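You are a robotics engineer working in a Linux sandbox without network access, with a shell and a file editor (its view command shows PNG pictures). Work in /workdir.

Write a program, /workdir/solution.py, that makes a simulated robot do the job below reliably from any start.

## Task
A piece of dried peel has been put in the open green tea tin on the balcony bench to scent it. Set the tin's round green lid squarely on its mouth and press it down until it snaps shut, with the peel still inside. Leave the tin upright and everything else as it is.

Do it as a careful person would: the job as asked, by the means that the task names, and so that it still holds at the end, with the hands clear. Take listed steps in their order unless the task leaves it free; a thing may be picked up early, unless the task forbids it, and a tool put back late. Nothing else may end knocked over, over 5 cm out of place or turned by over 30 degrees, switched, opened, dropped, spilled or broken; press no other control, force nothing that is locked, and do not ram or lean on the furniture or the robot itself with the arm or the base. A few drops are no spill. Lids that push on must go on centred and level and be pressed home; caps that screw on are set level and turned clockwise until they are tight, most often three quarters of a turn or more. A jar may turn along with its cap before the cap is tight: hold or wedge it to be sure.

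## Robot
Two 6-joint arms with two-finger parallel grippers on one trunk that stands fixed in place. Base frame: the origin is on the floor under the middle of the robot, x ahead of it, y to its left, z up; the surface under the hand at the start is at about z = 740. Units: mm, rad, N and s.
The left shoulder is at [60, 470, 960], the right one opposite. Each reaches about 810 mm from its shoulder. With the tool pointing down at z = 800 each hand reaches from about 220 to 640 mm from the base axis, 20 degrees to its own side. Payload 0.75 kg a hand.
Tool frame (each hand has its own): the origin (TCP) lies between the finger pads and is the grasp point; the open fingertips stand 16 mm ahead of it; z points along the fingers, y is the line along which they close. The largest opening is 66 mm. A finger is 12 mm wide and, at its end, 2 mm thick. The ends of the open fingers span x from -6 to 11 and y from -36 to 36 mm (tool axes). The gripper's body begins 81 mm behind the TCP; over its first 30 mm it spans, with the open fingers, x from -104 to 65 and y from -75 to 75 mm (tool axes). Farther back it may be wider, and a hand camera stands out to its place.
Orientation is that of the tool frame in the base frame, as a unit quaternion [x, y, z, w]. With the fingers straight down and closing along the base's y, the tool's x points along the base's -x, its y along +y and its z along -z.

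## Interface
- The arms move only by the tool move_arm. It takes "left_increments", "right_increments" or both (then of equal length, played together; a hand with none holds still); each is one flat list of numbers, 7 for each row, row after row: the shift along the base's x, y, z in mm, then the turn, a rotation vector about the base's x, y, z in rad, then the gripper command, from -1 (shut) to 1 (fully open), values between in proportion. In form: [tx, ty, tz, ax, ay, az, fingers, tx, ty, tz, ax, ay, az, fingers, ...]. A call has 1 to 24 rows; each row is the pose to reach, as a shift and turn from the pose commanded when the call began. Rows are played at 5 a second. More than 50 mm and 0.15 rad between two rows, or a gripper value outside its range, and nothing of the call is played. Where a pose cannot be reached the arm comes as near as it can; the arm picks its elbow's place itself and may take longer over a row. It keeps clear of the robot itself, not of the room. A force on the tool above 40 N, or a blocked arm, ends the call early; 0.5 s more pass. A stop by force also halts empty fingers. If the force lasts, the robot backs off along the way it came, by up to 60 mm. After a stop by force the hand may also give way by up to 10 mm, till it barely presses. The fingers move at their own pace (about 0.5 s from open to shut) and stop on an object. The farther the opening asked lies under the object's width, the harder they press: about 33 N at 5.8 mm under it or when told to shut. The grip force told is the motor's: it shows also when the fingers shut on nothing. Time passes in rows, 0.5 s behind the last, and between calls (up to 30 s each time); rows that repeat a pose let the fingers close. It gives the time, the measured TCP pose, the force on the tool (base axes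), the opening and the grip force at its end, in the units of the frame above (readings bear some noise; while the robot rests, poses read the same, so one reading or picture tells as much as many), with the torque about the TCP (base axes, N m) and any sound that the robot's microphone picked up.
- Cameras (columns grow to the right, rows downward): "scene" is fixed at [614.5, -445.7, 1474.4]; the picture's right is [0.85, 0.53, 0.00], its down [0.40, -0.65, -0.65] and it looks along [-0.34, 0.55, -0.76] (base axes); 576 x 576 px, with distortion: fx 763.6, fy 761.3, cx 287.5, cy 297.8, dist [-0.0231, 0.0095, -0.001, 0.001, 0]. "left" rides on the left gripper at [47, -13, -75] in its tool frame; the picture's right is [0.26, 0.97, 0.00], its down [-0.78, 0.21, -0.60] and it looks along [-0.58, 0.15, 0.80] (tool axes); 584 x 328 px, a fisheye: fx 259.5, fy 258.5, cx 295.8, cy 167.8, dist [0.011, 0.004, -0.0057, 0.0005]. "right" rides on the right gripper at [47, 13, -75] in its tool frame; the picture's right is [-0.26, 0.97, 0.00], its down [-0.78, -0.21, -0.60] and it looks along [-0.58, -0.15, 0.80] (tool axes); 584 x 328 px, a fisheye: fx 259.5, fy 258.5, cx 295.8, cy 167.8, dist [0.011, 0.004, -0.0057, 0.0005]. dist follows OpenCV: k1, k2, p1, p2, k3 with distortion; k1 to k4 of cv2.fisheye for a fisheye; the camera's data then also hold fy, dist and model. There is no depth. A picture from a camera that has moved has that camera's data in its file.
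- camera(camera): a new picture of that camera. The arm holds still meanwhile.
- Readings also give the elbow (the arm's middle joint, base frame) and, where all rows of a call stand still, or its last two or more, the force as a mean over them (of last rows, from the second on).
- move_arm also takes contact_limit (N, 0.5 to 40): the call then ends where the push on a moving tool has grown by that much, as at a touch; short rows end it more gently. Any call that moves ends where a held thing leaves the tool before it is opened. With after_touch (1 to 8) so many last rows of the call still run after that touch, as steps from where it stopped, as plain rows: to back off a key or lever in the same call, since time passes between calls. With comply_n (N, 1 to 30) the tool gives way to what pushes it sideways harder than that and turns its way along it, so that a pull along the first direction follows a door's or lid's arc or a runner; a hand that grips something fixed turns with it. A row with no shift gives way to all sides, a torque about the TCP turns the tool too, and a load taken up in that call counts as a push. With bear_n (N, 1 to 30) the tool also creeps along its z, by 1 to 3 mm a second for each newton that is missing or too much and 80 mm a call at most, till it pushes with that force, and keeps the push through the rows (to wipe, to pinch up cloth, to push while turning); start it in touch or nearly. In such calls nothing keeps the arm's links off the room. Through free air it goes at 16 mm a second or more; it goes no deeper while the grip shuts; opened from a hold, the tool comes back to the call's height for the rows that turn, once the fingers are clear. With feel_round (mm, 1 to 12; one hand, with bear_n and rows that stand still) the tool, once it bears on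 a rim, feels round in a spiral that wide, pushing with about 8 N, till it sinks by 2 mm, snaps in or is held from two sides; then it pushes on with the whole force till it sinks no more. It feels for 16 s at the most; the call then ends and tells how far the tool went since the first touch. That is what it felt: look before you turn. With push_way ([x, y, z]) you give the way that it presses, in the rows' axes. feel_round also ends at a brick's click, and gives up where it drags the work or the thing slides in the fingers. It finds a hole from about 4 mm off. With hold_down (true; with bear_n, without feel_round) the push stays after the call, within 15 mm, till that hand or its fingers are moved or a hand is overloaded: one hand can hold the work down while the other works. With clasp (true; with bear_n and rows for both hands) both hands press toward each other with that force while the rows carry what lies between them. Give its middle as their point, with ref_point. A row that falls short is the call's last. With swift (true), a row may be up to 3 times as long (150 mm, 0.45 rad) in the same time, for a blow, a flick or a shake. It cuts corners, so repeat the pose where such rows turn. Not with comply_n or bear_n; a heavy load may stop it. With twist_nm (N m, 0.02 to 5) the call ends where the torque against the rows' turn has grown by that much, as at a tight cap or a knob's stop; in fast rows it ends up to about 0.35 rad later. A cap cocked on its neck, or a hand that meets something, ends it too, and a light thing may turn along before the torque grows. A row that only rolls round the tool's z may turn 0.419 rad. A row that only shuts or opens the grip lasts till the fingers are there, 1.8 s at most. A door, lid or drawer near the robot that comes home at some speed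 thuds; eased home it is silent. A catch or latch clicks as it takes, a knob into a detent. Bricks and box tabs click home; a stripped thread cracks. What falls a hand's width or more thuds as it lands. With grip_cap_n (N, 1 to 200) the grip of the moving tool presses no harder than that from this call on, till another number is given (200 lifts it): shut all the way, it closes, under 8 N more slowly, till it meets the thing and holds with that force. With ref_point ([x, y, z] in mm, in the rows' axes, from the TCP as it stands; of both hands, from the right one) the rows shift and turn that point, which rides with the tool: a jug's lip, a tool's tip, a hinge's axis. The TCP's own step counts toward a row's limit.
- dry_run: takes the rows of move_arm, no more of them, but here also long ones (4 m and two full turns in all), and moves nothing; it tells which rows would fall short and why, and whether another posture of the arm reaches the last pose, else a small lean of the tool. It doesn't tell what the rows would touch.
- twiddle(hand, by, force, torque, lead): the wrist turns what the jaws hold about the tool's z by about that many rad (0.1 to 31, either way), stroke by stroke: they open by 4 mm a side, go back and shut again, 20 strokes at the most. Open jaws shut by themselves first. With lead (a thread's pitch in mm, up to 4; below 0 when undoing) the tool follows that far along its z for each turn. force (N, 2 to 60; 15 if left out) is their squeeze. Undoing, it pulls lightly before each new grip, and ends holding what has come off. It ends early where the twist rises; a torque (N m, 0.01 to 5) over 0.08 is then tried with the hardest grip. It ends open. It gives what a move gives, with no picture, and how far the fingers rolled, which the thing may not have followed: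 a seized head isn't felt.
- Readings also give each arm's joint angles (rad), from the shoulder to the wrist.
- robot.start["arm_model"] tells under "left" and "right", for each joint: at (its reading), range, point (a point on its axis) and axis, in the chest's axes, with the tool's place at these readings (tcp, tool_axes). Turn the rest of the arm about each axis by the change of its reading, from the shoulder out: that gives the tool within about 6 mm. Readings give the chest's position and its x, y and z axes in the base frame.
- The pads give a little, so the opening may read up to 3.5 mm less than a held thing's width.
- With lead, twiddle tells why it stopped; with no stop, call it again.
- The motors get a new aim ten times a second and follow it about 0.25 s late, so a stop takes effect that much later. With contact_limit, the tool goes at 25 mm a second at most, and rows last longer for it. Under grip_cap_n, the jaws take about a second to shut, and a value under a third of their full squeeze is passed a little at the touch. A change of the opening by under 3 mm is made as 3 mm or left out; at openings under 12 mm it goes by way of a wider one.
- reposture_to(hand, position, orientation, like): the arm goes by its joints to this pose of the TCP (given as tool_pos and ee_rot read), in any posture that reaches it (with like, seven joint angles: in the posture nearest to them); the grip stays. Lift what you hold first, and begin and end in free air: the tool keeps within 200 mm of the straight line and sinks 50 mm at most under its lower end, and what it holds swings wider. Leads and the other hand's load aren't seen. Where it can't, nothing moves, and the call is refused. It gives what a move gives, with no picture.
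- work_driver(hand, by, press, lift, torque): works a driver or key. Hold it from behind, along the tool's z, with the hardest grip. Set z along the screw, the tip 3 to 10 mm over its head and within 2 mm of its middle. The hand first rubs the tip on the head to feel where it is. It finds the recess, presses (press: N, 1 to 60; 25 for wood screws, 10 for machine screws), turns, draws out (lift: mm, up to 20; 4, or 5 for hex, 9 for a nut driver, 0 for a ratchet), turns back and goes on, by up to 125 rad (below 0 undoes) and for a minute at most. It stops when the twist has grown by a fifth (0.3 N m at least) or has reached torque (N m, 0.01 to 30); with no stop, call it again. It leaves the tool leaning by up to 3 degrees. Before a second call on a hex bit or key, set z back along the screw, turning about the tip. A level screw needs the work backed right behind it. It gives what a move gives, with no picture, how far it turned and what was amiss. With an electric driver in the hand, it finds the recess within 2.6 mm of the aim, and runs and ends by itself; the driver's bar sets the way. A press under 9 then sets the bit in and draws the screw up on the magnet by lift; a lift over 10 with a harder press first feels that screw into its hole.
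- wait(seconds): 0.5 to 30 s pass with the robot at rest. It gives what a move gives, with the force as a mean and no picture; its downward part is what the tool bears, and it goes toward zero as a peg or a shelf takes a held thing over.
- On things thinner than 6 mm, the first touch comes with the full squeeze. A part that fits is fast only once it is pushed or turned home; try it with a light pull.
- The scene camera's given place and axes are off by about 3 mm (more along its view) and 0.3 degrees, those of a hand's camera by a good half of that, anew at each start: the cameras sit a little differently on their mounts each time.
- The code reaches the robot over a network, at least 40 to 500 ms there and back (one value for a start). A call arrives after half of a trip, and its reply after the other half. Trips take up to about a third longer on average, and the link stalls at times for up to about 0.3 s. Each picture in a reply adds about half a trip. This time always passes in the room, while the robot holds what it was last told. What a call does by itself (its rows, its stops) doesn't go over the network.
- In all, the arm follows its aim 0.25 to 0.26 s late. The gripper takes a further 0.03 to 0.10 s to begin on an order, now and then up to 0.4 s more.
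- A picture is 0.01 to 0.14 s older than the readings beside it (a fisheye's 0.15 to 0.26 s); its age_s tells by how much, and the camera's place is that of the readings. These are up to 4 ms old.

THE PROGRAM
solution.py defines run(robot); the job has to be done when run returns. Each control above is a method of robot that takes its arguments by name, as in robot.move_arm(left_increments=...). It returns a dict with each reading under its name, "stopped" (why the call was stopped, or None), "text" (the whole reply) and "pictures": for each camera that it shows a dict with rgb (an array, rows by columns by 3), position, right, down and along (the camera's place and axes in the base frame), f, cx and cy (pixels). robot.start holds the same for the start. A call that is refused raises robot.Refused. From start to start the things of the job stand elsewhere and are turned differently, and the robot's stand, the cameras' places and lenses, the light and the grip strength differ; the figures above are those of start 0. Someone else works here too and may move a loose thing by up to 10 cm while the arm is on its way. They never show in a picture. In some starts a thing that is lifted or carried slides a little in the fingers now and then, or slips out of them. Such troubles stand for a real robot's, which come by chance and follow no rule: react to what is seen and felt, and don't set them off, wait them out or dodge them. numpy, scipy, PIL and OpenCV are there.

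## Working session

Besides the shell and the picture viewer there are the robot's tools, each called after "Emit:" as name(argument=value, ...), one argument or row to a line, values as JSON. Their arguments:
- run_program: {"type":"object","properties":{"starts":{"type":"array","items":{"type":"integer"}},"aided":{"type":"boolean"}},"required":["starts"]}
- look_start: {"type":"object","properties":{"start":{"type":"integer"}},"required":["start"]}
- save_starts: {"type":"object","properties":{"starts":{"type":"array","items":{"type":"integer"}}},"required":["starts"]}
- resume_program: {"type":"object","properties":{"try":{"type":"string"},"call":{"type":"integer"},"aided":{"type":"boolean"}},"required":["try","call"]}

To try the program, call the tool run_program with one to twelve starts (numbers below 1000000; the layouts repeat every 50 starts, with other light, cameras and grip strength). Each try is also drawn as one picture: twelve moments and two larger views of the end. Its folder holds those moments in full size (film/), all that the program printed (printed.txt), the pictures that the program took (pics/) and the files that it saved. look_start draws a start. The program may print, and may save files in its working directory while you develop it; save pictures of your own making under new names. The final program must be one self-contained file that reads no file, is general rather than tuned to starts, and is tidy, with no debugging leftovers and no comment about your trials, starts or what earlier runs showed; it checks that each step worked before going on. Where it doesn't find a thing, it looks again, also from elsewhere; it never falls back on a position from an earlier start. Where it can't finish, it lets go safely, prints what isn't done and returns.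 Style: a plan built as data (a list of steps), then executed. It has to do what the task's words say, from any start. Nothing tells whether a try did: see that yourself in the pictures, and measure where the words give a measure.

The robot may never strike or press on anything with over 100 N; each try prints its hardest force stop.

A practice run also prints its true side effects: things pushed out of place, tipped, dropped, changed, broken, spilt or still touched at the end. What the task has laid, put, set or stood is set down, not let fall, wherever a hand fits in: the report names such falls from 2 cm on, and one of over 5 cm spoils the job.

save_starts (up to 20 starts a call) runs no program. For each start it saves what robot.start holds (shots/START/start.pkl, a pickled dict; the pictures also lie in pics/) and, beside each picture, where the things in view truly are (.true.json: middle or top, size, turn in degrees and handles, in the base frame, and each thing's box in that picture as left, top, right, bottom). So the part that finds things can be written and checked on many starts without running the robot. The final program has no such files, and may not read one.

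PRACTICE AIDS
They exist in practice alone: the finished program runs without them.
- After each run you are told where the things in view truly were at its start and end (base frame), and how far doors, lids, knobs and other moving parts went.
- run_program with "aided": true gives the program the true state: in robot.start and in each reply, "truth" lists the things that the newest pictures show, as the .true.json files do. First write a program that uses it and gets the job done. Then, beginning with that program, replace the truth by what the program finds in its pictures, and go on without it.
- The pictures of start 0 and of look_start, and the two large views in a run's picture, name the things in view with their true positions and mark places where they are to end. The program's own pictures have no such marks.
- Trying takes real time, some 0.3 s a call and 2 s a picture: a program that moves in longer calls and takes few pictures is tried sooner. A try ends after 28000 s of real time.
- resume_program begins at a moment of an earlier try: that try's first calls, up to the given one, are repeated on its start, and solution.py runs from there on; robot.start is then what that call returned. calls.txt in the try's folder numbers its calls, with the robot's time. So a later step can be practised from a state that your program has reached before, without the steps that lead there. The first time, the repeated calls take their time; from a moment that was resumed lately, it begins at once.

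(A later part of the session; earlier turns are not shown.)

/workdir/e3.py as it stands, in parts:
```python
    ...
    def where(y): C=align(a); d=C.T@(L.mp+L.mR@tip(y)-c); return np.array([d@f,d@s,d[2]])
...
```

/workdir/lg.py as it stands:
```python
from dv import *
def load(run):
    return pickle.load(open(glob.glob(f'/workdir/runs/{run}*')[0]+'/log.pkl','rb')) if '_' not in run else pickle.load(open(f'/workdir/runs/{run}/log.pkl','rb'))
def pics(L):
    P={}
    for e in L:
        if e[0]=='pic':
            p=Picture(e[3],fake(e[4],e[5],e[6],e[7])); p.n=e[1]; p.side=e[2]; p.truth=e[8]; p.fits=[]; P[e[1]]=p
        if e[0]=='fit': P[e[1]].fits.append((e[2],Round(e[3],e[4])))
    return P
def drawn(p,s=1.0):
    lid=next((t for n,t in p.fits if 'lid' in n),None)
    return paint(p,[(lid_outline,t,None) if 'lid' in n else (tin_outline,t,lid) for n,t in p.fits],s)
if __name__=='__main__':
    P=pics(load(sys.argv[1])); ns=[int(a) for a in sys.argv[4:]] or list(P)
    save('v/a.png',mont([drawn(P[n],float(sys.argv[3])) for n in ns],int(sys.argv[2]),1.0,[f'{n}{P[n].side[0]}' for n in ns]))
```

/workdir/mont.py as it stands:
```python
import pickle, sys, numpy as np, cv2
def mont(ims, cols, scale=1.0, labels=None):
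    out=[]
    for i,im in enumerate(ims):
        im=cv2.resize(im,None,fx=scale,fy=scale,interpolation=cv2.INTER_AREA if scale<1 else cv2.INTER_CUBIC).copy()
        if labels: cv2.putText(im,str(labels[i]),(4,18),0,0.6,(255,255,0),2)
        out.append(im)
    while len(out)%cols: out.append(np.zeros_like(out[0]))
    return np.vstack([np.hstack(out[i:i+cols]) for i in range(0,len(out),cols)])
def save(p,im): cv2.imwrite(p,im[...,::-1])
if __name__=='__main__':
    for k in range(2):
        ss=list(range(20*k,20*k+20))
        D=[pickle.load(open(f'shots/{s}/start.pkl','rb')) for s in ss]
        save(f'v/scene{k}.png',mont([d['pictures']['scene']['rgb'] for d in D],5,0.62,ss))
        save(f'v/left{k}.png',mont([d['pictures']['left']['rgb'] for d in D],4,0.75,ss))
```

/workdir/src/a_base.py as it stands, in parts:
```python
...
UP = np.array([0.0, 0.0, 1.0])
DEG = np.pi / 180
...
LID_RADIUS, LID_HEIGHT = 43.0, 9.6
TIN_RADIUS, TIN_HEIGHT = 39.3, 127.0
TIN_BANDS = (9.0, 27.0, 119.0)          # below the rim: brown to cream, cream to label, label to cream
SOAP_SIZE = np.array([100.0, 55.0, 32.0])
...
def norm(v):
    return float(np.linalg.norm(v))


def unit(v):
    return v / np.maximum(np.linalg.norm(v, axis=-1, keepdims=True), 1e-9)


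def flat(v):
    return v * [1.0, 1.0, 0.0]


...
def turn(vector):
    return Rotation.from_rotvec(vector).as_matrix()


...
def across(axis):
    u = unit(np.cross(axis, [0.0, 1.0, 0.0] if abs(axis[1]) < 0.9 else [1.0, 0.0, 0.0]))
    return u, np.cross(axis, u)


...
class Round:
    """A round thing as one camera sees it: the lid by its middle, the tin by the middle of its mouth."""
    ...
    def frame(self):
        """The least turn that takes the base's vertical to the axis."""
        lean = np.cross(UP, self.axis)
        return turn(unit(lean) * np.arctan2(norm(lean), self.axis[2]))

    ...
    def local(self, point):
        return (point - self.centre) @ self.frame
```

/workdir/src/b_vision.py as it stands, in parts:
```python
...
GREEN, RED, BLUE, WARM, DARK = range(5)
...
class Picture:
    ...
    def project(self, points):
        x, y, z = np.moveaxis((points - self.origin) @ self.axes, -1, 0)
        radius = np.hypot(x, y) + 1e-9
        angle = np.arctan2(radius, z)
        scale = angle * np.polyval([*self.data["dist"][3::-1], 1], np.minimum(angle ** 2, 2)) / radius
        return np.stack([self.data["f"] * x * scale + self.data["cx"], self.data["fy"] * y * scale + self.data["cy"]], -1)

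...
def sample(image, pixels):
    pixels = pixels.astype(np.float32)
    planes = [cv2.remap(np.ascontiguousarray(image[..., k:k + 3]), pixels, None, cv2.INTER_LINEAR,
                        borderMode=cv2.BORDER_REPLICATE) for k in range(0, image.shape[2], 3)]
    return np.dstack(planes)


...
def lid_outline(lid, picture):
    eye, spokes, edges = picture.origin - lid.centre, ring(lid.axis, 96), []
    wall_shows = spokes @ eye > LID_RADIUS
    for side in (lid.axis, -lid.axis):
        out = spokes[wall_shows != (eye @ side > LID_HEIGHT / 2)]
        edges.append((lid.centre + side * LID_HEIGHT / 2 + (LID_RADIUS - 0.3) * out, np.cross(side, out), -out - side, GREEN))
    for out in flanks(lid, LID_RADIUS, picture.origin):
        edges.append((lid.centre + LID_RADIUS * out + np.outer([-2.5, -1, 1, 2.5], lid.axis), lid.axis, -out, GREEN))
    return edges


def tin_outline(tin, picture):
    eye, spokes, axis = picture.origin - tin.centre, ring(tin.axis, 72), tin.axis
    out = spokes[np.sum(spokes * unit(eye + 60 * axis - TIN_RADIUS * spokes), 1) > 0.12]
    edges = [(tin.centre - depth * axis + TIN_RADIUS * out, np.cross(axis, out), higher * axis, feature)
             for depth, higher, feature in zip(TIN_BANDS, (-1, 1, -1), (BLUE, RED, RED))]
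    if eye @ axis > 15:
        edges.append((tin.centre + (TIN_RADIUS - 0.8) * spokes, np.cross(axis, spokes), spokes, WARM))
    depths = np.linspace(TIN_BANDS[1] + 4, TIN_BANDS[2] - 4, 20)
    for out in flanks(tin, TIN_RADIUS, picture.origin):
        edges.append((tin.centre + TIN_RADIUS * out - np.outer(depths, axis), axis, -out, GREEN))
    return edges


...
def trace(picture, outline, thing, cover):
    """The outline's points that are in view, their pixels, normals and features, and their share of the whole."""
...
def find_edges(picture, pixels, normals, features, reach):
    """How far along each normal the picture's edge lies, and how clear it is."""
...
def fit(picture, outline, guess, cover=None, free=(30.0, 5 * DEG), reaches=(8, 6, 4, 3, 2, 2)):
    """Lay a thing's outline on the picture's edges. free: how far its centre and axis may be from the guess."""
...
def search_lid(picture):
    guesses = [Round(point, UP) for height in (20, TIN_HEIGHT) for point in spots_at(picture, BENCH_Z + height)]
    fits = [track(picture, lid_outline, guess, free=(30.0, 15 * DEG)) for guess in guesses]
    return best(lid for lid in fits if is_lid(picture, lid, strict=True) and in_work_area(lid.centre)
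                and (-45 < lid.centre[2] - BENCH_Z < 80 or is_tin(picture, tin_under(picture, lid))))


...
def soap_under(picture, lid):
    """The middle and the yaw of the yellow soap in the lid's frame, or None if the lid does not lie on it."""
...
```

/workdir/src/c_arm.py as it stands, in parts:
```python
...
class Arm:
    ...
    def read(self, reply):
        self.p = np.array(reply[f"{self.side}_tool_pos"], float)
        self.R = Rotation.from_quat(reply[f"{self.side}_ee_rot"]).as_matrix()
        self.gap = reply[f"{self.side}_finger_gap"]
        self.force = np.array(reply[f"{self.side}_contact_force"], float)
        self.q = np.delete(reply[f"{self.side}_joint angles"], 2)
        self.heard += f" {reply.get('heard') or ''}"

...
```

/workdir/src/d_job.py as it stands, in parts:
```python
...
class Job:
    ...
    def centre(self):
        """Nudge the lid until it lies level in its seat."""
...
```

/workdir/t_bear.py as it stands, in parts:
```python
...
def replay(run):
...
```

```bash
cd /workdir; cat > t_cal.py <<'E'
from lg import *
from scipy.optimize import least_squares
from scipy.sparse import lil_matrix
# collect edge measurements
obs=[]
for d in sorted(glob.glob('runs/01[67]_*')):
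    P=pics(load(d.split('/')[1]))
    for n,p in P.items():
        tin=next((t for k,t in p.fits if 'tin' in k),None); lid=next((t for k,t in p.fits if 'lid' in k),None)
        if tin is None: continue
        T=p.truth; tl=T['lid']; tt=T['green tea tin']
        seated=tl['tilt']==0 and tl['centre'][2]==866 and tt['tilt']==0
        rec=dict(p=p,tin=tin,lid=lid,seated=seated,E=[],name=f'{d[5:]}:{n}')
        for kind,outline,th,cov in (('t',tin_outline,tin,lid),)+((('l',lid_outline,lid,None),) if seated else ()):
            edges=outline(th,p)
            for i,e in enumerate(edges):
                if len(e[0])==0: continue
                pts,pix,nr,ft,_=trace(p,lambda a,b,e=e:[e],th,cov)
                if len(pts)<3: continue
                g,c=find_edges(p,pix,nr,ft,4); ok=c>.6
                loc=th.local(pts)
                if kind=='t': lab=i if i<3 else (3 if e[3]==WARM else 4)
                else: lab=5+min(i,2)
                rec['E'].append((lab,loc[ok],(pix+g[:,None]*nr)[ok],nr[ok]))
        obs.append(rec)
print(len(obs),sum(o['seated'] for o in obs))
names='d0 d1 d2 r0 r1 r2 rrim rfl_top rfl_bot lid_rt lid_rb lid_h lid_dz px_lab px_lid'.split()
x0=np.array([9,27,119,39.3,39.3,39.3,38.5,39.3,39.3,42.7,42.7,9.6,-1,0,0.]); sig=np.array([3,3,3,1,1,1,2,1,1,1,1,.3,.4,1,1.])
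def res1(o,G,z):
    t=o['tin']; u,v=across(t.axis); th=Round(t.centre+z[:3],turn(z[3]*.01*u+z[4]*.01*v)@t.axis); out=[]
    for lab,loc,pix,nr in o['E']:
        dirs=unit(flat(loc)); px=0
        if lab<3: q=dirs*G[3+lab]-G[lab]*UP; px=G[13]*(lab>0)
        elif lab==3: q=dirs*G[6]
        elif lab==4: f=(-loc[:,2:]-27)/92; q=dirs*(G[7]*(1-f)+G[8]*f)+loc[:,2:]*UP
        elif lab==5: q=dirs*G[9]+(G[12]+G[11]/2)*UP; px=G[14]
        elif lab==6: q=dirs*G[10]+(G[12]-G[11]/2)*UP; px=G[14]
        else: q=dirs*43+(G[12]+loc[:,2:])*UP; px=G[14]
        out.append(np.sum((o['p'].project(th.centre+q@th.frame.T)-pix)*nr,1)+px)
    return np.concatenate(out)
N=len(x0)
def res(x): return np.concatenate([res1(o,x[:N],x[N+5*i:N+5*i+5]) for i,o in enumerate(obs)]+[(x[:N]-x0)/sig*3])
x=np.r_[x0,np.zeros(5*len(obs))]; lens=[len(res1(o,x0,np.zeros(5))) for o in obs]
S=lil_matrix((sum(lens)+N,len(x))); S[:,:N]=1; k=0
for i,l in enumerate(lens): S[k:k+l,N+5*i:N+5*i+5]=1; k+=l
for it in range(8):
    r=res(x); w=1/(1+(r/.6)**2); w[-N:]=1
    J=np.zeros((len(r),len(x)))
    for j in range(N): y=x.copy(); y[j]+=1e-3; J[:,j]=(res(y)-r)/1e-3
    for j in range(5):
        y=x.copy(); y[N+j::5]+=1e-3; dr=(res(y)-r)/1e-3; k=0
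        for i,l in enumerate(lens): J[k:k+l,N+5*i+j]=dr[k:k+l]; k+=l
    x-=np.linalg.solve(J.T@(J*w[:,None])+1e-3*np.eye(len(x)),J.T@(w*r))
    print(it,np.median(np.abs(r)))
print({n:round(v,2) for n,v in zip(names,x[:N])})
r=res(x); k=0; by={}
for o in obs:
    for lab,loc,pix,nr in o['E']: by.setdefault(lab,[]).append(r[k:k+len(loc)]); k+=len(loc)
for lab in sorted(by): a=np.concatenate(by[lab]); print(lab,len(a),round(np.median(a),2),round(np.median(np.abs(a)),2),round((np.abs(a)>1.2).mean(),2))
E
time python t_cal.py
```

```text
123 14
0 0.35430455207824857
1 0.23382254324317048
2 0.21637620381553563
3 0.21107688891128984
4 0.21043137461985467
5 0.20986159855703734
6 0.20903923129730956
7 0.20876244637333774
{'d0': np.float64(11.92), 'd1': np.float64(29.17), 'd2': np.float64(114.61), 'r0': np.float64(39.04), 'r1': np.float64(39.32), 'r2': np.float64(40.23), 'rrim': np.float64(40.87), 'rfl_top': np.float64(39.15), 'rfl_bot': np.float64(39.21), 'lid_rt': np.float64(43.17), 'lid_rb': np.float64(42.48), 'lid_h': np.float64(9.72), 'lid_dz': np.float64(-1.4), 'px_lab': np.float64(-0.28), 'px_lid': np.float64(-0.47)}
0 1915 0.01 0.14 0.0
1 3020 0.01 0.1 0.0
2 3294 0.01 0.25 0.01
3 1876 -0.04 0.48 0.17
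4 4207 -0.03 0.29 0.09
5 748 0.01 0.22 0.1
6 594 0.05 0.18 0.01
7 112 -0.14 0.31 0.08
real	0m19.619s
user	0m19.845s
sys	0m1.539s
```

```bash
cd /workdir; python - <<'E'
s=open('t_cal.py').read()
s=s.replace("names='d0 d1 d2 r0 r1 r2 rrim rfl_top rfl_bot lid_rt lid_rb lid_h lid_dz px_lab px_lid'.split()","names='d0 d1 d2 r0 r1 r2 rrim rfl_top rfl_bot lid_rt lid_rb lid_h lid_dz px_lab px_lid zrim rfar zfar'.split()")
s=s.replace("9.6,-1,0,0.]); sig=np.array([3,3,3,1,1,1,2,1,1,1,1,.3,.4,1,1.])","9.6,-1,0,0.,0,39,0]); sig=np.array([3,3,3,S_,S_,S_,1,S_,S_,1,1,.3,.1,P_,P_,2,1,1])")
s=s.replace("elif lab==3: q=dirs*G[6]","elif lab==3: near=(dirs@t.local(o['p'].origin)>39)[:,None]; q=np.where(near,dirs*G[6]+G[15]*UP,dirs*G[16]+G[17]*UP)")
s=s.replace("obs=[]","obs=[]; S_,P_=float(sys.argv[1]),float(sys.argv[2])")
s=s.replace("    print(it,np.median(np.abs(r)))","print(np.median(np.abs(r)))").replace("round(v,2) for n,v","round(float(v),2) for n,v")
open('t_cal.py','w').write(s)
E
(python t_cal.py 1 1 > /tmp/a &  python t_cal.py 0.01 0.01 > /tmp/b; wait); cat /tmp/a /tmp/b
```

```text
123 14
0.20913457107091366
{'d0': 11.01, 'd1': 28.16, 'd2': 113.49, 'r0': 38.81, 'r1': 39.06, 'r2': 40.08, 'rrim': 40.55, 'rfl_top': 38.81, 'rfl_bot': 38.99, 'lid_rt': 43.13, 'lid_rb': 42.31, 'lid_h': 9.69, 'lid_dz': -1.02, 'px_lab': -0.32, 'px_lid': -0.11, 'zrim': 0.8, 'rfar': 39.97, 'zfar': 1.06}
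0 1915 0.01 0.14 0.0
1 3020 0.0 0.1 0.0
2 3294 0.01 0.25 0.01
3 1876 -0.08 0.5 0.15
4 4207 -0.03 0.29 0.09
5 748 0.01 0.22 0.1
6 594 0.04 0.14 0.01
7 112 -0.17 0.3 0.08
123 14
0.22509864452074735
{'d0': 10.98, 'd1': 28.71, 'd2': 114.29, 'r0': 39.3, 'r1': 39.3, 'r2': 39.3, 'rrim': 40.97, 'rfl_top': 39.3, 'rfl_bot': 39.3, 'lid_rt': 43.34, 'lid_rb': 42.66, 'lid_h': 9.75, 'lid_dz': -1.02, 'px_lab': -0.0, 'px_lid': -0.0, 'zrim': 0.85, 'rfar': 40.49, 'zfar': 1.74}
0 1915 0.02 0.14 0.01
1 3020 0.02 0.11 0.0
2 3294 -0.04 0.29 0.02
3 1876 -0.07 0.48 0.15
4 4207 -0.1 0.31 0.09
5 748 0.02 0.22 0.1
6 594 0.07 0.18 0.0
7 112 0.05 0.3 0.04
```

```bash
cd /workdir; cat > t_rel.py <<'E'
from lg import *
rows={}
for d in sorted(glob.glob(sys.argv[1] if len(sys.argv)>1 else 'runs/01[67]_*')):
    P=pics(load(d.split('/')[1]))
    for n,p in P.items():
        tin=next((t for k,t in p.fits if 'tin' in k),None); lk,lid=next(((k,t) for k,t in p.fits if 'lid' in k),(None,None))
        if tin is None or lid is None: continue
        T=p.truth; tl=T['lid']; tt=T['green tea tin']
        lid=fit(p,lid_outline,lid); tin=fit(p,tin_outline,tin,lid)
        true=np.array(tl['centre'])-tt['centre']-[0,0,63.5]
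        err=tin.local(lid.centre)-true; w=unit(flat(tin.centre-p.origin)); dist=norm(tin.centre-p.origin)
        tilt=np.degrees(np.arccos(lid.axis@tin.axis))-tl['tilt']; ax=lid.axis@tin.frame
        kind='held' if 'held' in lk else 'side' if abs(p.tool[2,1])>.7 else 'far' if dist>260 else 'near'
        if kind=='held' and norm(true)>40: kind='heldfar'
        if tl['tilt']==0 and kind in('far','near'): kind+='-seat'
        rows.setdefault(kind,[]).append([err@w,err@np.cross(UP,w),err[2],tilt,ax@w/DEG,tin.score,tin.shown,lid.score,dist])
print('along lat z tilt axw tscore tshown lscore dist')
np.set_printoptions(precision=2)
for k,v in sorted(rows.items()): v=np.array(v); print(f'{k:10s}',len(v),v.mean(0),v.std(0)[:5],'minscore',v[:,5].min().round(2))
E
python t_rel.py; python - <<'E'
p='/workdir/src/a_base.py'; s=open(p).read()
s=s.replace("(9.0, 27.0, 119.0)   ","(11.0, 28.7, 114.3)  ")
open(p,'w').write(s)
p='/workdir/src/b_vision.py'; s=open(p).read()
s=s.replace("edges.append((tin.centre + (TIN_RADIUS - 0.8) * spokes,","edges.append((tin.centre + axis + (TIN_RADIUS + 1.4) * spokes,")
s=s.replace("(LID_RADIUS - 0.3) * out, np.cross(side, out)","(LID_RADIUS + 0.3 * side @ lid.axis) * out, np.cross(side, out)")
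open(p,'w').write(s)
E
python t_rel.py
```

```text
along lat z tilt axw tscore tshown lscore dist
far        7 [ -2.13  -0.21   2.6   -3.02  -3.96   0.95   0.54   0.92 357.81] [3.34 1.03 2.81 1.01 1.74] minscore 0.93
far-seat   17 [ -0.53  -0.09   0.11   3.38   3.35   0.95   0.63   0.98 360.01] [4.89 0.36 3.93 0.91 0.92] minscore 0.75
held       24 [  2.12   0.04   1.11   2.04   9.56   0.7    0.67   0.92 150.52] [4.58 1.4  1.6  0.68 5.19] minscore 0.61
heldfar    32 [  8.71  -0.33  -0.49   2.64  17.93   0.75   0.88   0.94 187.54] [5.36 2.56 2.21 0.8  7.64] minscore 0.61
near       7 [  0.41   0.08   0.34  -1.81  -3.74   0.9    0.55   0.94 219.49] [1.32 0.66 0.95 0.38 2.61] minscore 0.87
near-seat  17 [  0.76  -0.01  -0.24   2.32   2.14   0.92   0.57   0.99 219.25] [2.1  0.4  2.28 0.52 0.53] minscore 0.62
side       19 [  0.29   0.05   0.37  -2.82  -4.41   0.9    0.4    0.96 182.38] [2.17 0.95 1.89 2.51 3.68] minscore 0.74
along lat z tilt axw tscore tshown lscore dist
far        7 [ -6.16   0.21   3.66   0.18  -8.67   0.98   0.54   0.93 365.21] [3.5  0.85 2.4  0.32 1.55] minscore 0.94
far-seat   17 [ -3.23  -0.05   1.55   1.42  -0.91   0.98   0.64   0.99 365.34] [6.11 0.36 4.36 0.49 1.14] minscore 0.78
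held       24 [ -1.73   0.1    1.62  -0.71   6.48   0.81   0.68   0.91 154.1 ] [4.82 1.72 1.28 0.75 5.33] minscore 0.68
heldfar    32 [  1.16  -0.16   0.55  -0.5   14.8    0.84   0.89   0.92 193.49] [5.74 2.66 2.05 0.74 7.81] minscore 0.69
near       7 [ -3.26   0.03   1.82   0.15  -7.14   0.89   0.56   0.94 224.97] [2.1  0.69 1.33 0.62 2.74] minscore 0.86
near-seat  17 [ -2.16   0.04   1.48   1.42  -1.13   0.93   0.57   1.   223.96] [2.48 0.35 2.4  0.31 0.62] minscore 0.73
side       19 [ -1.78   0.1    0.09  -0.26  -7.86   0.96   0.39   0.96 185.53] [1.66 0.8  1.42 0.64 4.07] minscore 0.83
```

```bash
cd /workdir; cat > t.py <<'E'
from lg import *
for d in sorted(glob.glob('runs/01[67]_*')):
    P=pics(load(d.split('/')[1])); out=[]
    for n,p in P.items():
        tin=next((t for k,t in p.fits if 'tin' in k),None); lk,lid=next(((k,t) for k,t in p.fits if 'lid' in k),(None,None))
        if tin is None or lid is None or 'held' not in lk: continue
        T=p.truth; tl=T['lid']; tt=T['green tea tin']
        lid=fit(p,lid_outline,lid); tin=fit(p,tin_outline,tin,lid)
        true=np.array(tl['centre'])-tt['centre']-[0,0,63.5]
        err=tin.local(lid.centre)-true; w=unit(flat(tin.centre-p.origin))
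        out.append(f"{n}: e{err@w:5.1f} lz{((lid.centre-p.tcp)@p.tool)[2]:.1f}({lid.score:.2f}) t{tin.centre@w-p.fits[-1][1].centre@w:4.1f}({tin.score:.2f})")
    print(d[5:],' | '.join(out[-5:]))
E
python t.py
```

```text
016_start0 24: e -6.2 lz47.4(0.92) t 7.0(0.86) | 26: e -1.9 lz48.0(0.97) t 4.1(0.84) | 28: e -3.6 lz47.3(0.91) t 5.1(0.76) | 30: e -4.1 lz47.3(0.97) t 2.6(0.85)
016_start3 23: e -3.1 lz46.7(0.91) t 6.6(0.91) | 25: e  2.0 lz46.8(0.94) t 4.6(0.80) | 27: e  1.6 lz46.6(0.91) t 4.1(0.76) | 29: e  0.9 lz46.5(0.93) t 4.7(0.81)
017_start1 22: e 11.8 lz60.4(0.94) t 5.1(0.89) | 24: e 11.9 lz59.9(0.96) t 4.4(0.75) | 26: e 10.0 lz59.2(0.94) t 4.8(0.69) | 28: e  7.7 lz59.1(0.94) t 3.5(0.68) | 30: e  7.9 lz59.1(0.94) t 3.1(0.69)
017_start10 22: e -3.3 lz47.3(1.00) t 6.0(0.96) | 24: e -2.1 lz47.5(0.95) t 4.1(0.80) | 26: e -4.0 lz47.3(0.97) t 5.5(0.83) | 28: e -5.8 lz47.2(0.97) t 2.7(0.88) | 30: e -5.5 lz47.4(0.98) t 1.8(0.92)
017_start11 22: e  8.8 lz57.4(0.91) t 4.8(0.84) | 24: e  3.6 lz53.0(0.93) t 5.9(0.78)
017_start12 26: e  0.0 lz48.3(0.97) t 3.1(0.94) | 28: e -2.4 lz47.9(0.95) t 5.0(0.81) | 30: e -4.2 lz48.6(0.94) t 6.1(0.74) | 32: e -6.7 lz47.1(0.92) t 2.7(0.85) | 34: e -4.9 lz48.2(0.94) t 1.1(0.80)
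017_start13 26: e -5.0 lz46.8(0.95) t 5.7(0.92) | 28: e -3.3 lz46.1(0.92) t 5.1(0.80) | 31: e -1.4 lz46.4(0.95) t 4.2(0.75) | 35: e -1.0 lz46.3(0.92) t 4.1(0.89)
017_start2 24: e -0.3 lz47.1(0.81) t 5.3(0.96) | 26: e 17.4 lz66.0(0.92) t 4.3(0.87) | 28: e -2.1 lz46.3(0.93) t 6.1(0.84) | 30: e -3.1 lz46.9(0.79) t 4.8(0.90)
017_start4 22: e -0.7 lz53.4(0.92) t 7.7(0.92) | 24: e  8.5 lz54.4(0.95) t 4.4(0.82) | 26: e  6.9 lz53.4(0.94) t 3.6(0.75) | 28: e 14.2 lz61.9(0.95) t 4.7(0.74)
017_start5 30: e -0.6 lz51.6(0.87) t 4.5(0.83) | 32: e -2.2 lz48.4(0.91) t 4.6(0.77) | 34: e -3.2 lz48.7(0.90) t 3.5(0.72) | 36: e -4.8 lz48.5(0.90) t 1.4(0.88) | 38: e -4.2 lz47.8(0.91) t 1.8(0.86)
017_start6 
017_start7 22: e -0.1 lz45.8(0.88) t 2.4(0.92) | 24: e  1.8 lz46.6(0.88) t 4.5(0.81) | 26: e  0.4 lz46.4(0.90) t 4.5(0.77) | 28: e -1.0 lz46.8(0.88) t 4.7(0.84)
017_start8 22: e -1.8 lz47.1(0.92) t 4.6(0.90) | 24: e -3.6 lz46.8(0.92) t 5.0(0.82) | 26: e -2.6 lz48.0(0.92) t 3.5(0.69) | 28: e -2.9 lz47.6(0.92) t 0.7(0.82) | 32: e -3.4 lz47.2(0.89) t 1.0(0.81)
017_start9 22: e -6.9 lz43.3(0.80) t 5.2(0.91) | 24: e  0.5 lz44.3(0.85) t 4.1(0.81) | 26: e -3.1 lz44.1(0.87) t 6.3(0.76) | 28: e -3.6 lz44.2(0.81) t 2.9(0.87) | 30: e -2.4 lz44.5(0.79) t 2.4(0.83)
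```

```bash
cd /workdir; python - <<'E'
s=open('t_rel.py').read()
s=s.replace("rows={}","import dv,os\nif os.environ.get('G'): g=eval(os.environ['G']); dv.TIN_BANDS=g[:3]; dv.TIN_RADIUS=g[3]; print(g)\nrows={}")
s=s.replace("rows.setdefault","if kind[:4]!='held' or ((lid.centre-p.tcp)@p.tool)[2]<49.5: rows.setdefault")
s=s.replace("len(v),v.mean(0),","len(v),np.median(v,0)[:6],")
open('t_rel.py','w').write(s)
E
(G="(10.5,28.2,115.6,39.1)" python t_rel.py >/tmp/a & G="(11,28.7,115.4,39.0)" python t_rel.py > /tmp/b; wait); cat /tmp/a /tmp/b
```

```text
(10.5, 28.2, 115.6, 39.1)
along lat z tilt axw tscore tshown lscore dist
far        7 [-3.28  0.32  1.54 -1.23 -7.53  0.96] [3.35 0.84 2.48 0.48 1.46] minscore 0.94
far-seat   17 [ 0.24 -0.07 -0.33  0.69  0.48  0.99] [4.94 0.33 3.64 0.76 0.93] minscore 0.83
held       21 [-0.57  0.12  1.11  0.28  5.04  0.83] [1.98 0.96 1.03 0.63 5.38] minscore 0.69
heldfar    22 [ 0.91  0.13  0.89  0.31 16.77  0.85] [1.53 2.08 0.87 0.69 8.51] minscore 0.77
near       7 [-1.77  0.28  0.65 -0.58 -5.33  0.9 ] [2.14 0.64 1.61 0.37 2.76] minscore 0.87
near-seat  17 [-0.58 -0.07  0.36  0.78  0.03  0.94] [2.   0.37 2.03 0.31 0.49] minscore 0.76
side       19 [ 0.21 -0.18 -0.54 -1.71 -7.88  0.96] [1.97 0.83 1.64 1.09 3.94] minscore 0.83
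(11, 28.7, 115.4, 39.0)
along lat z tilt axw tscore tshown lscore dist
far        7 [-3.06  0.29  1.01 -0.88 -7.89  0.96] [3.28 0.8  2.41 0.52 1.38] minscore 0.94
far-seat   17 [ 0.81 -0.06 -1.02  0.63  0.26  0.99] [4.82 0.29 3.53 0.65 0.9 ] minscore 0.83
held       21 [-1.77  0.15  1.32 -0.14  4.41  0.81] [2.06 0.99 0.99 0.69 5.37] minscore 0.69
heldfar    22 [ 0.2   0.1   0.66  0.07 16.44  0.82] [1.61 2.07 0.86 0.72 8.51] minscore 0.73
near       7 [-1.82  0.35  0.31 -0.48 -5.54  0.88] [2.24 0.63 1.67 0.47 2.8 ] minscore 0.84
near-seat  17 [-0.42 -0.07 -0.08  0.81 -0.23  0.94] [1.94 0.37 1.94 0.29 0.49] minscore 0.76
side       19 [ 0.57 -0.17 -1.08 -1.42 -8.22  0.96] [2.05 0.83 1.68 0.94 3.93] minscore 0.83
```

```bash
cd /workdir; sed -i 's/(11.0, 28.7, 114.3)/(10.5, 28.2, 115.6)/; s/TIN_RADIUS, TIN_HEIGHT = 39.3/TIN_RADIUS, TIN_HEIGHT = 39.1/' src/a_base.py; sed -i 's/(TIN_RADIUS + 1.4) \* spokes/(TIN_RADIUS + 1.5) * spokes/' src/b_vision.py; cat > tt.sh <<'E'
#!/bin/bash
# tt.sh run [from-pattern] : compact trace
sed -n "/${2:-survey}/,\$p" /workdir/runs/$1/trace.txt | grep -v "see_lid_on" | sed -E 's/\(pic([0-9]+),R\([^)]*\)(,[0-9]+)?\)/(pic\1)/; s/ +/ /g; s/\.0\b//g; s/, /,/g' | cut -c1-175
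E
chmod +x tt.sh; for s in 4 11; do ./tt.sh 017_start$s | tail -7; done;  for s in 9 13; do ./tt.sh 017_start$s "> press" | grep -v "hover\|withdraw"; done; ./tt.sh 017_start6 | head -3; python - <<'E'
from lg import *
ims=[];lab=[]
for s,ns in ((4,[-1]),(11,[-1]),(6,[0,1]),(9,[-2,-1]),(13,[-2,-1])):
    P=pics(load(f'017_start{s}')); K=list(P)
    for n in ns: ims.append(drawn(P[K[n]],1.0)); lab.append(f'{s}:{K[n]}')
save('v/a.png',mont(ims,3,1.0,lab))
E
```

```text
 see_lid (pic32) R([ 454. -242.4 872.9] ax[-12.5 -2.5] s0.95 v1.00) t=54 lid [454,-230,868]/13 tin [480,-230,803]/0
 see_tin (pic32) R([ 482.9 -242.4 871.3] ax[-3.2 -2. ] s0.84 v0.33) t=54 lid [454,-230,868]/13 tin [480,-230,803]/0
 see_lid (pic35) R([ 456. -243. 871.7] ax[-11.7 -3.2] s0.75 v0.87) t=60 lid [454,-230,868]/13 tin [480,-230,803]/0
 X see_tin (pic35) Setback('the tin is not where it was') t=60 lid [454,-230,868]/13 tin [480,-230,803]/0
 X lay () Setback('the tin is not where it was') t=60 lid [454,-230,868]/13 tin [480,-230,803]/0
> withdraw call 35
 withdraw () None t=63 lid [454,-230,868]/13 tin [480,-230,803]/0
 held 24 [-2.2 -9.7 51.6] [-0.3 56.9 6.3] s0.95 v0.79 gap 7.2 t=38 lid [443,-193,927]/6 tin [480,-196,803]/0
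 see_tin (pic24) R([ 479.9 -184. 861.1] ax[-2.8 -0.7] s0.67 v0.95) t=38 lid [443,-193,927]/6 tin [480,-196,803]/0
 held 26 [ 0.8 -9.7 56.4] [-0. 57. 5.4] s0.95 v0.79 gap 7.2 t=40 lid [459,-189,901]/6 tin [480,-196,803]/0
 X see_tin (pic26) Setback('the tin is not where it was') t=40 lid [459,-189,901]/6 tin [480,-196,803]/0
 X lay () Setback('the tin is not where it was') t=40 lid [459,-189,901]/6 tin [480,-196,803]/0
> withdraw call 26
 withdraw () None t=45 lid [428,-192,988]/13 tin [480,-196,803]/0
> press call 56
 see_lid (pic58) R([449.5 -71.4 863.9] ax[0. 1.1] s1.00 v0.64) t=91 lid [447,-71,867]/0 tin [447,-71,803]/0
 see_lid (pic60) R([449.1 -71.6 864.1] ax[-0. 1.] s0.99 v0.64) t=92 lid [447,-71,867]/0 tin [447,-71,803]/0
 bear -8 [446.8 -74.1 889.2] [1.1 0.7 4.1] t=97 lid [447,-71,867]/0 tin [447,-71,804]/0
 bear -12 [446.5 -74.5 889.2] [ 9.5 10.5 10.9] t=98 lid [446,-72,867]/0 tin [447,-71,804]/0
 bear -16 [446.5 -74.7 889.2] [ 8.9 9. 12.7] t=99 lid [446,-72,867]/0 tin [446,-71,804]/0
 bear -20 [446. -75.2 889.3] [11.6 11.4 17.5] t=101 lid [445,-73,867]/1 tin [446,-72,804]/0
 bear -24 [445.4 -75.8 889. ] [ 3.6 3.9 17.8] t=102 lid [445,-73,867]/1 tin [446,-72,804]/1
 bear -28 [444.1 -76.5 889.4] [-6.8 -7. 19.3] t=103 lid [444,-74,868]/2 tin [445,-73,804]/1
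 !! 69 None snap
 bear -32 [445.6 -75.5 888. ] [ -9.7 -10.7 22.3] t=104 lid [445,-73,866]/1 tin [446,-72,804]/0
 press () None t=106 lid [446,-72,866]/0 tin [446,-72,803]/0
> check call 70
 see_lid (pic72) R([443.7 -87.2 856.2] ax[-2.4 -0.8] s0.99 v1.00) t=108 lid [446,-72,866]/0 tin [446,-72,803]/0
 see_tin (pic72) R([444.5 -87.5 856.3] ax[-4. 1.7] s0.98 v0.57) t=108 lid [446,-72,866]/0 tin [446,-72,803]/0
 see_lid (pic73) R([449.7 -70.8 862.6] ax[-0.3 -0. ] s1.00 v1.00) t=108 lid [446,-72,866]/0 tin [446,-72,803]/0
 see_tin (pic73) R([442.9 -76.8 871.4] ax[-3.3 -2.1] s0.63 v0.98) t=108 lid [446,-72,866]/0 tin [446,-72,803]/0
 measure_seat () ([ 0.4 -0.9 -3.2],[ 3.2 0.6 57.2]) t=108 lid [446,-72,866]/0 tin [446,-72,803]/0
 X check () Setback('the lid does not sit square') t=108 lid [446,-72,866]/0 tin [446,-72,803]/0
> press call 78
 see_lid (pic80) R([ 491.2 -192.6 865.5] ax[-3.5 0.1] s1.00 v0.71) t=137 lid [488,-199,867]/0 tin [488,-199,803]/0
 see_lid (pic82) R([ 490. -192.5 865.9] ax[-2.9 0.6] s0.97 v0.69) t=139 lid [488,-199,867]/0 tin [488,-199,803]/0
 bear -8 [ 487.4 -195.4 891.6] [5.1 4.2 4.8] t=144 lid [487,-199,867]/0 tin [488,-199,804]/0
 bear -12 [ 486.1 -196.1 891.6] [3.2 2.1 7.6] t=146 lid [486,-200,868]/1 tin [487,-199,804]/1
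 bear -16 [ 485. -196.5 891.6] [-4.9 -4.7 9.7] t=147 lid [485,-201,868]/2 tin [486,-200,804]/1
 bear -20 [ 485.7 -195.7 890.8] [-8.8 -5.8 13.1] t=148 lid [485,-200,867]/2 tin [487,-199,804]/1
 !! 89 None snap
 bear -24 [ 486.6 -195.5 889.9] [-7.1 -7.7 16.2] t=150 lid [486,-200,867]/1 tin [487,-199,804]/1
 press () None t=152 lid [488,-199,866]/0 tin [488,-199,803]/0
> check call 90
 see_lid (pic92) R([ 494.8 -199.3 846.2] ax[ 1. -1.1] s0.99 v1.00) t=154 lid [488,-199,866]/0 tin [488,-199,803]/0
 see_tin (pic92) R([ 489.2 -192.4 853.7] ax[-2. 2.9] s0.81 v0.85) t=154 lid [488,-199,866]/0 tin [488,-199,803]/0
 see_lid (pic93) R([ 491.1 -188.2 870.8] ax[-3.1 -0. ] s0.99 v1.00) t=154 lid [488,-199,866]/0 tin [488,-199,803]/0
 see_tin (pic93) R([ 490.2 -188.5 871.6] ax[-4.7 -0.4] s0.93 v0.51) t=154 lid [488,-199,866]/0 tin [488,-199,803]/0
 measure_seat () ([ 1.8 0.4 -2.8],[ 2.7 -0.9 57.2]) t=154 lid [488,-199,866]/0 tin [488,-199,803]/0
 X check () Setback('the lid does not sit square') t=154 lid [488,-199,866]/0 tin [488,-199,803]/0
> survey call None
 survey () None t=3 lid [460,30,777]/0 tin [480,-75,803]/0
 R([490.1 -86.3 859.9] ax[-3.5 0.8] s0.96 v0.88) R([490.2 26.9 773.1] ax[0.9 1.4] s1.00 v1.00) None [(array([ 0.9,-0.7,-2.1]),0.88),(array([-1.4,-0.2,0.6]),0.82)]
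```

View /workdir/v/a.png

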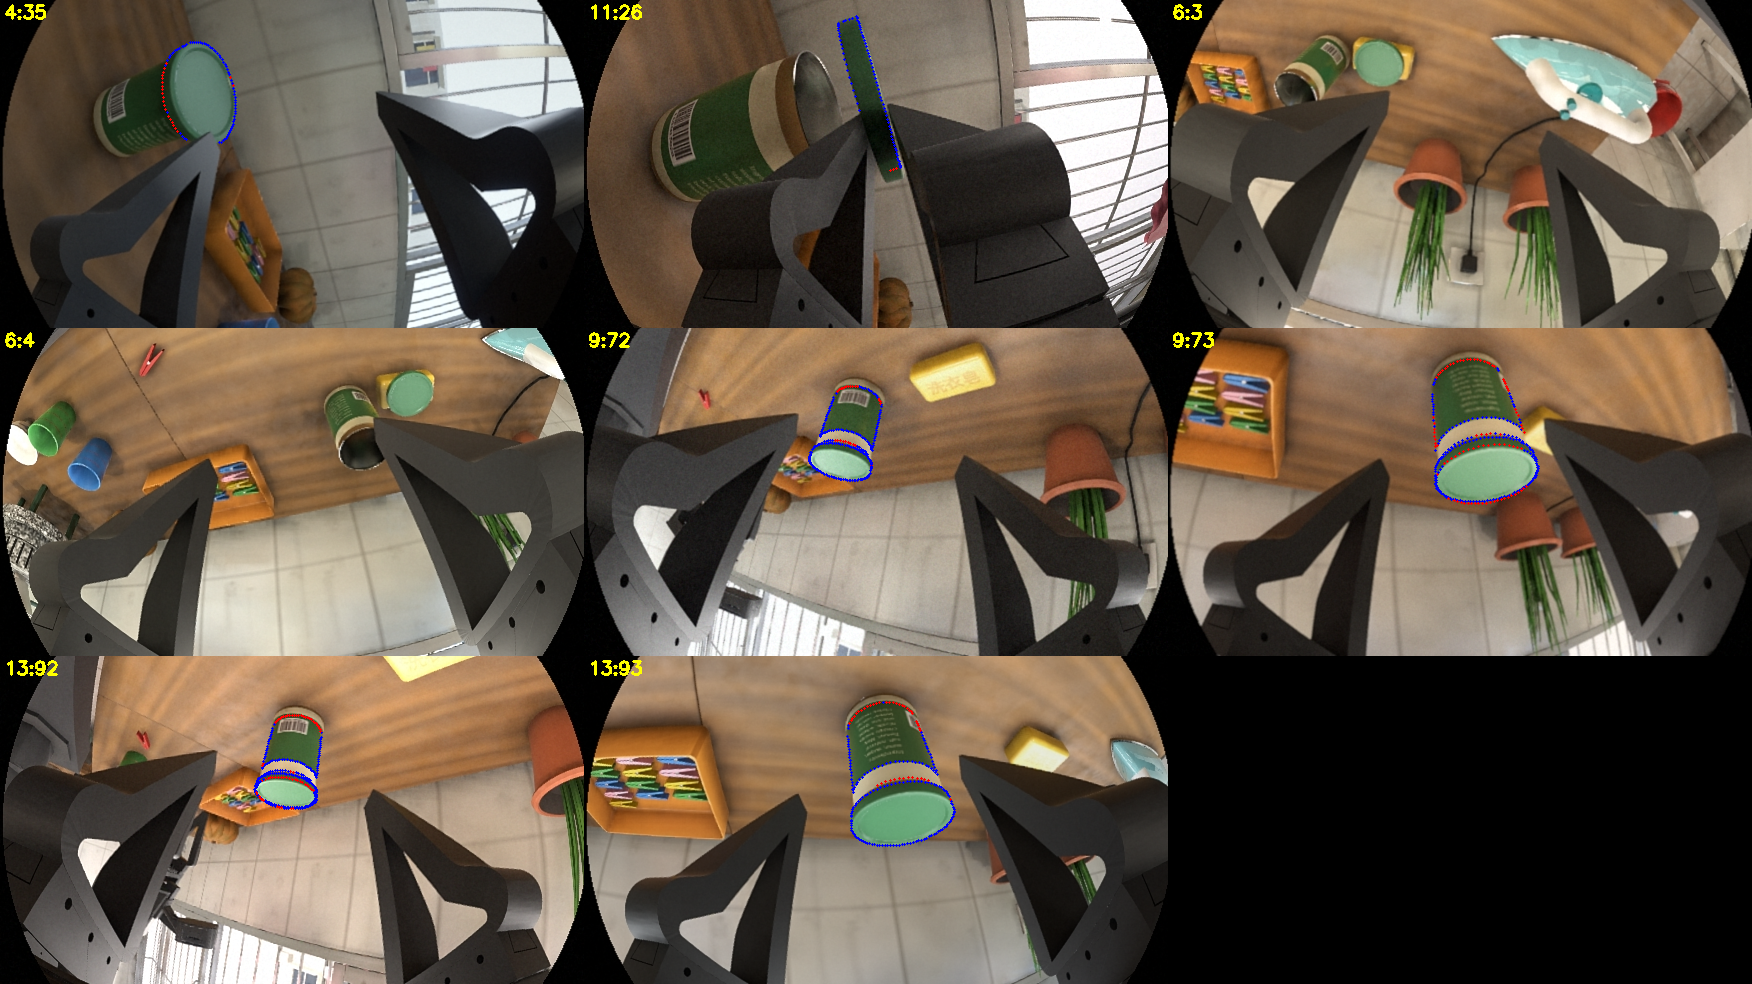

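```bash
cd /workdir; for s in 2 13 7 8 9; do echo == $s; ./tt.sh 017_start$s "> centre" | grep "measure_seat\|nudge (" | sed 's/ t=[0-9]*//' ; done; cat > t.py <<'E'
from t_bear import *
run='017_start2'
L=open(f'runs/{run}/trace.txt').read().split('\n')
n0=[int(l.split()[-1]) for l in L if l.startswith('> nudge')]
for n,s,qa,q,p,pa,F,a,T,r in replay(run):
    if n0[0]<=n<=n0[2]+12: print(n,s,'p',p,'aim',pa,'lid',T['lid']['centre'],T['lid']['tilt'],'tin',T['green tea tin']['centre'],T['green tea tin']['tilt'])
E
python t.py | sed 's/\.0\b//g'
```

```text
== 2
 measure_seat () ([-13. 12.6 4. ],[-4.7 6.3 56.7]) lid [465,-153,870]/10 tin [479,-165,803]/0
 nudge ([-13. 12.6 4. ],[-4.7 6.3 56.7]) None lid [481,-168,867]/0 tin [481,-168,803]/0
 measure_seat () ([0.5 0.2 1.1],[ 2.1 -0.8 57.3]) lid [481,-168,867]/0 tin [481,-168,803]/0
 nudge ([0.5 0.2 1.1],[ 2.1 -0.8 57.3]) None lid [478,-168,867]/0 tin [478,-168,803]/0
 measure_seat () ([ 0.3 -0. 1.1],[ 2.2 -0.8 57.2]) lid [478,-168,867]/0 tin [478,-168,803]/0
 nudge ([ 0.3 -0. 1.1],[ 2.2 -0.8 57.2]) None lid [469,-165,867]/0 tin [470,-165,803]/0
 measure_seat () ([0.3 0. 1.1],[ 2. -0.2 57.3]) lid [469,-165,867]/0 tin [470,-165,803]/0
 measure_seat () ([31.8 -1.5 -7.4],[ 1.8 -1.1 57.3]) lid [469,-165,866]/0 tin [469,-165,803]/0
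== 13
 measure_seat () ([-16.9 -0.9 4.2],[-8. -0.8 56.7]) lid [463,-200,870]/10 tin [480,-200,803]/0
 nudge ([-16.9 -0.9 4.2],[-8. -0.8 56.7]) None lid [489,-199,867]/0 tin [488,-199,803]/0
 measure_seat () ([ 2.2 0.7 -1.7],[ 3.5 -0.5 57.2]) lid [489,-199,867]/0 tin [488,-199,803]/0
 nudge ([ 2.2 0.7 -1.7],[ 3.5 -0.5 57.2]) None lid [488,-199,867]/0 tin [488,-199,803]/0
 measure_seat () ([22.3 4.7 56.3],[ 1.9 -0.3 57.3]) lid [488,-199,867]/0 tin [488,-199,803]/0
 measure_seat () ([ 1.8 0.4 -2.8],[ 2.7 -0.9 57.2]) lid [488,-199,866]/0 tin [488,-199,803]/0
== 7
 measure_seat () ([-21.4 9.1 6.2],[-8. 3.8 56.6]) lid [511,-102,869]/11 tin [530,-112,803]/0
 nudge ([-21.4 9.1 6.2],[-8. 3.8 56.6]) None lid [533,-114,867]/0 tin [533,-114,803]/0
 measure_seat () ([-0.3 -0.6 1.9],[ 2. -0.5 57.3]) lid [533,-114,867]/0 tin [533,-114,803]/0
 measure_seat () ([-0.2 -0.8 1.1],[ 1.9 -0.9 57.3]) lid [533,-114,866]/0 tin [533,-114,803]/0
== 8
 measure_seat () ([-13.4 -0.4 4.2],[-7.8 -0.9 56.8]) lid [466,-169,870]/10 tin [480,-170,803]/0
 nudge ([-13.4 -0.4 4.2],[-7.8 -0.9 56.8]) None lid [481,-169,867]/0 tin [480,-169,803]/0
 measure_seat () ([0.6 0.1 1.4],[ 1.8 -0.3 57.3]) lid [481,-169,867]/0 tin [480,-169,803]/0
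 measure_seat () ([ 26.1 -7.4 -17.2],[ 1.4 -0.7 57.3]) lid [480,-169,866]/0 tin [480,-169,803]/0
== 9
 measure_seat () ([-19.2 7.3 3.9],[-8.3 3.4 56.6]) lid [423,-63,869]/11 tin [442,-70,803]/0
 nudge ([-19.2 7.3 3.9],[-8.3 3.4 56.6]) None lid [447,-71,867]/0 tin [447,-71,803]/0
 measure_seat () ([ 0.4 -0.3 1.4],[ 1.1 -0.4 57.3]) lid [447,-71,867]/0 tin [447,-71,803]/0
 measure_seat () ([ 0.4 -0.9 -3.2],[ 3.2 0.6 57.2]) lid [446,-72,866]/0 tin [446,-72,803]/0
44 right p [ 466.7 -152.3  929.5] aim [ 468.9 -150.1  936.8] lid [465, -153, 870] 10 tin [479, -165, 803] 0
46 right p [ 461.6 -151.3  906.6] aim [ 461.4 -151.7  909.5] lid [465, -153, 870] 10 tin [479, -165, 803] 0
48 right p [ 419.8 -113.3  895. ] aim [ 418.9 -112.7  897.9] lid [465, -153, 870] 10 tin [479, -165, 803] 0
49 right p [ 418.4 -113.4  871.2] aim [ 418.5 -112.1  873.7] lid [465, -153, 870] 10 tin [479, -165, 803] 0
50 right p [ 423.7 -117.5  871.1] aim [ 427.8 -115.6  878.1] lid [465, -153, 870] 10 tin [479, -165, 803] 0
51 right p [ 441.5 -135.   871.5] aim [ 446.8 -134.6  877.9] lid [479, -162, 882] 27 tin [481, -168, 804] 0
52 right p [ 434.1 -126.5  871.8] aim [ 437.  -122.   888.2] lid [481, -168, 867] 0 tin [481, -168, 803] 0
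53 right p [ 433.7 -127.2  918.2] aim [ 437.2 -123.4  942.8] lid [481, -168, 867] 0 tin [481, -168, 803] 0
54 right p [ 388.5 -231.7  924.7] aim [ 389.9 -232.2  937.1] lid [481, -168, 867] 0 tin [481, -168, 803] 0
57 right p [ 484.6 -168.8  925.2] aim [ 488.7 -167.5  932.8] lid [481, -168, 867] 0 tin [481, -168, 803] 0
59 right p [ 478.1 -168.6  901.6] aim [ 478.5 -166.   905.7] lid [481, -168, 867] 0 tin [481, -168, 803] 0
60 right p [ 479.4 -166.8  905.9] aim [ 482.1 -162.7  922.1] lid [481, -168, 867] 0 tin [481, -168, 803] 0
62 right p [ 542.7 -180.3  900.3] aim [ 546.7 -178.9  909.1] lid [481, -168, 867] 0 tin [481, -168, 803] 0
63 right p [ 543.1 -180.5  877.2] aim [ 544.  -179.2  880.8] lid [481, -168, 867] 0 tin [481, -168, 803] 0
64 right p [ 535.4 -178.1  878.7] aim [ 538.  -174.5  904.4] lid [481, -168, 867] 0 tin [481, -168, 804] 0
65 right p [ 535.4 -178.4  876.4] aim [ 537.7 -176.4  882.9] lid [480, -168, 870] 6 tin [481, -168, 804] 0
66 right p [ 528.4 -177.5  879.3] aim [ 529.8 -172.4  902.9] lid [473, -167, 871] 3 tin [476, -167, 805] 2
67 right p [ 541.  -180.5  879.6] aim [ 544.5 -179.5  887.5] lid [478, -168, 867] 0 tin [478, -168, 803] 0
68 right p [ 542.5 -182.5  925.4] aim [ 545.4 -179.6  956. ] lid [478, -168, 867] 0 tin [478, -168, 803] 0
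69 right p [ 392.4 -234.4  925.1] aim [ 393.8 -231.5  939. ] lid [478, -168, 867] 0 tin [478, -168, 803] 0
72 right p [ 478.8 -168.4  924.7] aim [ 481.2 -164.8  932.9] lid [478, -168, 867] 0 tin [478, -168, 803] 0
74 right p [ 474.7 -165.7  905.3] aim [ 475.8 -164.3  907.8] lid [478, -168, 867] 0 tin [478, -168, 803] 0
76 right p [ 537.  -181.8  902.5] aim [ 540.9 -180.6  908.8] lid [478, -168, 867] 0 tin [478, -168, 803] 0
77 right p [ 539.4 -182.2  876.4] aim [ 539.7 -182.7  880.2] lid [478, -168, 867] 0 tin [478, -168, 803] 0
78 right p [ 532.  -182.3  876.6] aim [ 532.8 -178.2  901.6] lid [476, -167, 868] 1 tin [477, -167, 804] 1
79 right p [ 529.4 -181.2  876.3] aim [ 531.8 -177.2  893.9] lid [474, -166, 868] 0 tin [475, -167, 804] 0
80 right p [ 522.6 -178.3  877.6] aim [ 523.9 -174.7  901.2] lid [468, -164, 868] 0 tin [469, -165, 804] 1
81 right p [ 535.3 -181.5  878.7] aim [ 538.3 -179.7  887.4] lid [469, -165, 867] 0 tin [470, -165, 803] 0
82 right p [ 534.4 -182.   924.6] aim [ 538.9 -178.6  955.1] lid [469, -165, 867] 0 tin [470, -165, 803] 0
83 right p [ 389.3 -234.3  922.4] aim [ 388.9 -232.1  935.9] lid [469, -165, 867] 0 tin [470, -165, 803] 0
```

```bash
cd /workdir; cat > t.py <<'E'
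from lg import *
import dv
src=open('src/b_vision.py').read()
ims=[]
for run,n in (('017_start6',3),('017_start6',4),('017_start1',3),('017_start5',4)):
    p=pics(load(run))[n]; lid=search_lid(p)
    if lid is None: continue
    grid = np.mgrid[-110:111:2, -110:111:2].reshape(2, -1).T
    pts = lid.centre + np.c_[grid, np.full(len(grid), -20.0)] @ lid.frame.T
    v = sample(p.features, p.project(pts)[None])[0]; rgb=sample(p.rgb,p.project(pts)[None])[0].reshape(111,111,3)
    y=v[:,GREEN]+2*v[:,WARM]; y0=np.clip((y-np.median(y)-20)/25,0,1)*(v[:,GREEN]<5)
    f=lambda a,lo,hi:np.repeat(np.clip((a.reshape(111,111,1)-lo)/(hi-lo),0,1)*255,3,2)
    ims+=[rgb,f(y0,0,1),f(y,np.median(y)-30,np.median(y)+90),f(v[:,GREEN],-50,10),f(v[:,WARM],0,80)]
    print(run,n,soap_under(p,lid),np.median(v,0))
save('v/a.png',mont([i.astype(np.uint8) for i in ims],10,1.6))
E
python t.py
```

```text
017_start6 3 (array([ 0. , -1.5,  0. ]), np.float64(1.53588974175501)) [ -27.4  252.8  223.2   32.3 -288.6]
017_start6 4 None [ -24.6  249.7  223.4   30.2 -288.3]
017_start1 3 (array([0., 0., 0.]), np.float64(1.5707963267948966)) [ -23.6  246.1  220.6   25.7 -280.6]
017_start5 4 (array([1.5, 1.5, 0. ]), np.float64(1.5707963267948966)) [ -18.   240.8  219.8   23.  -278.9]
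```

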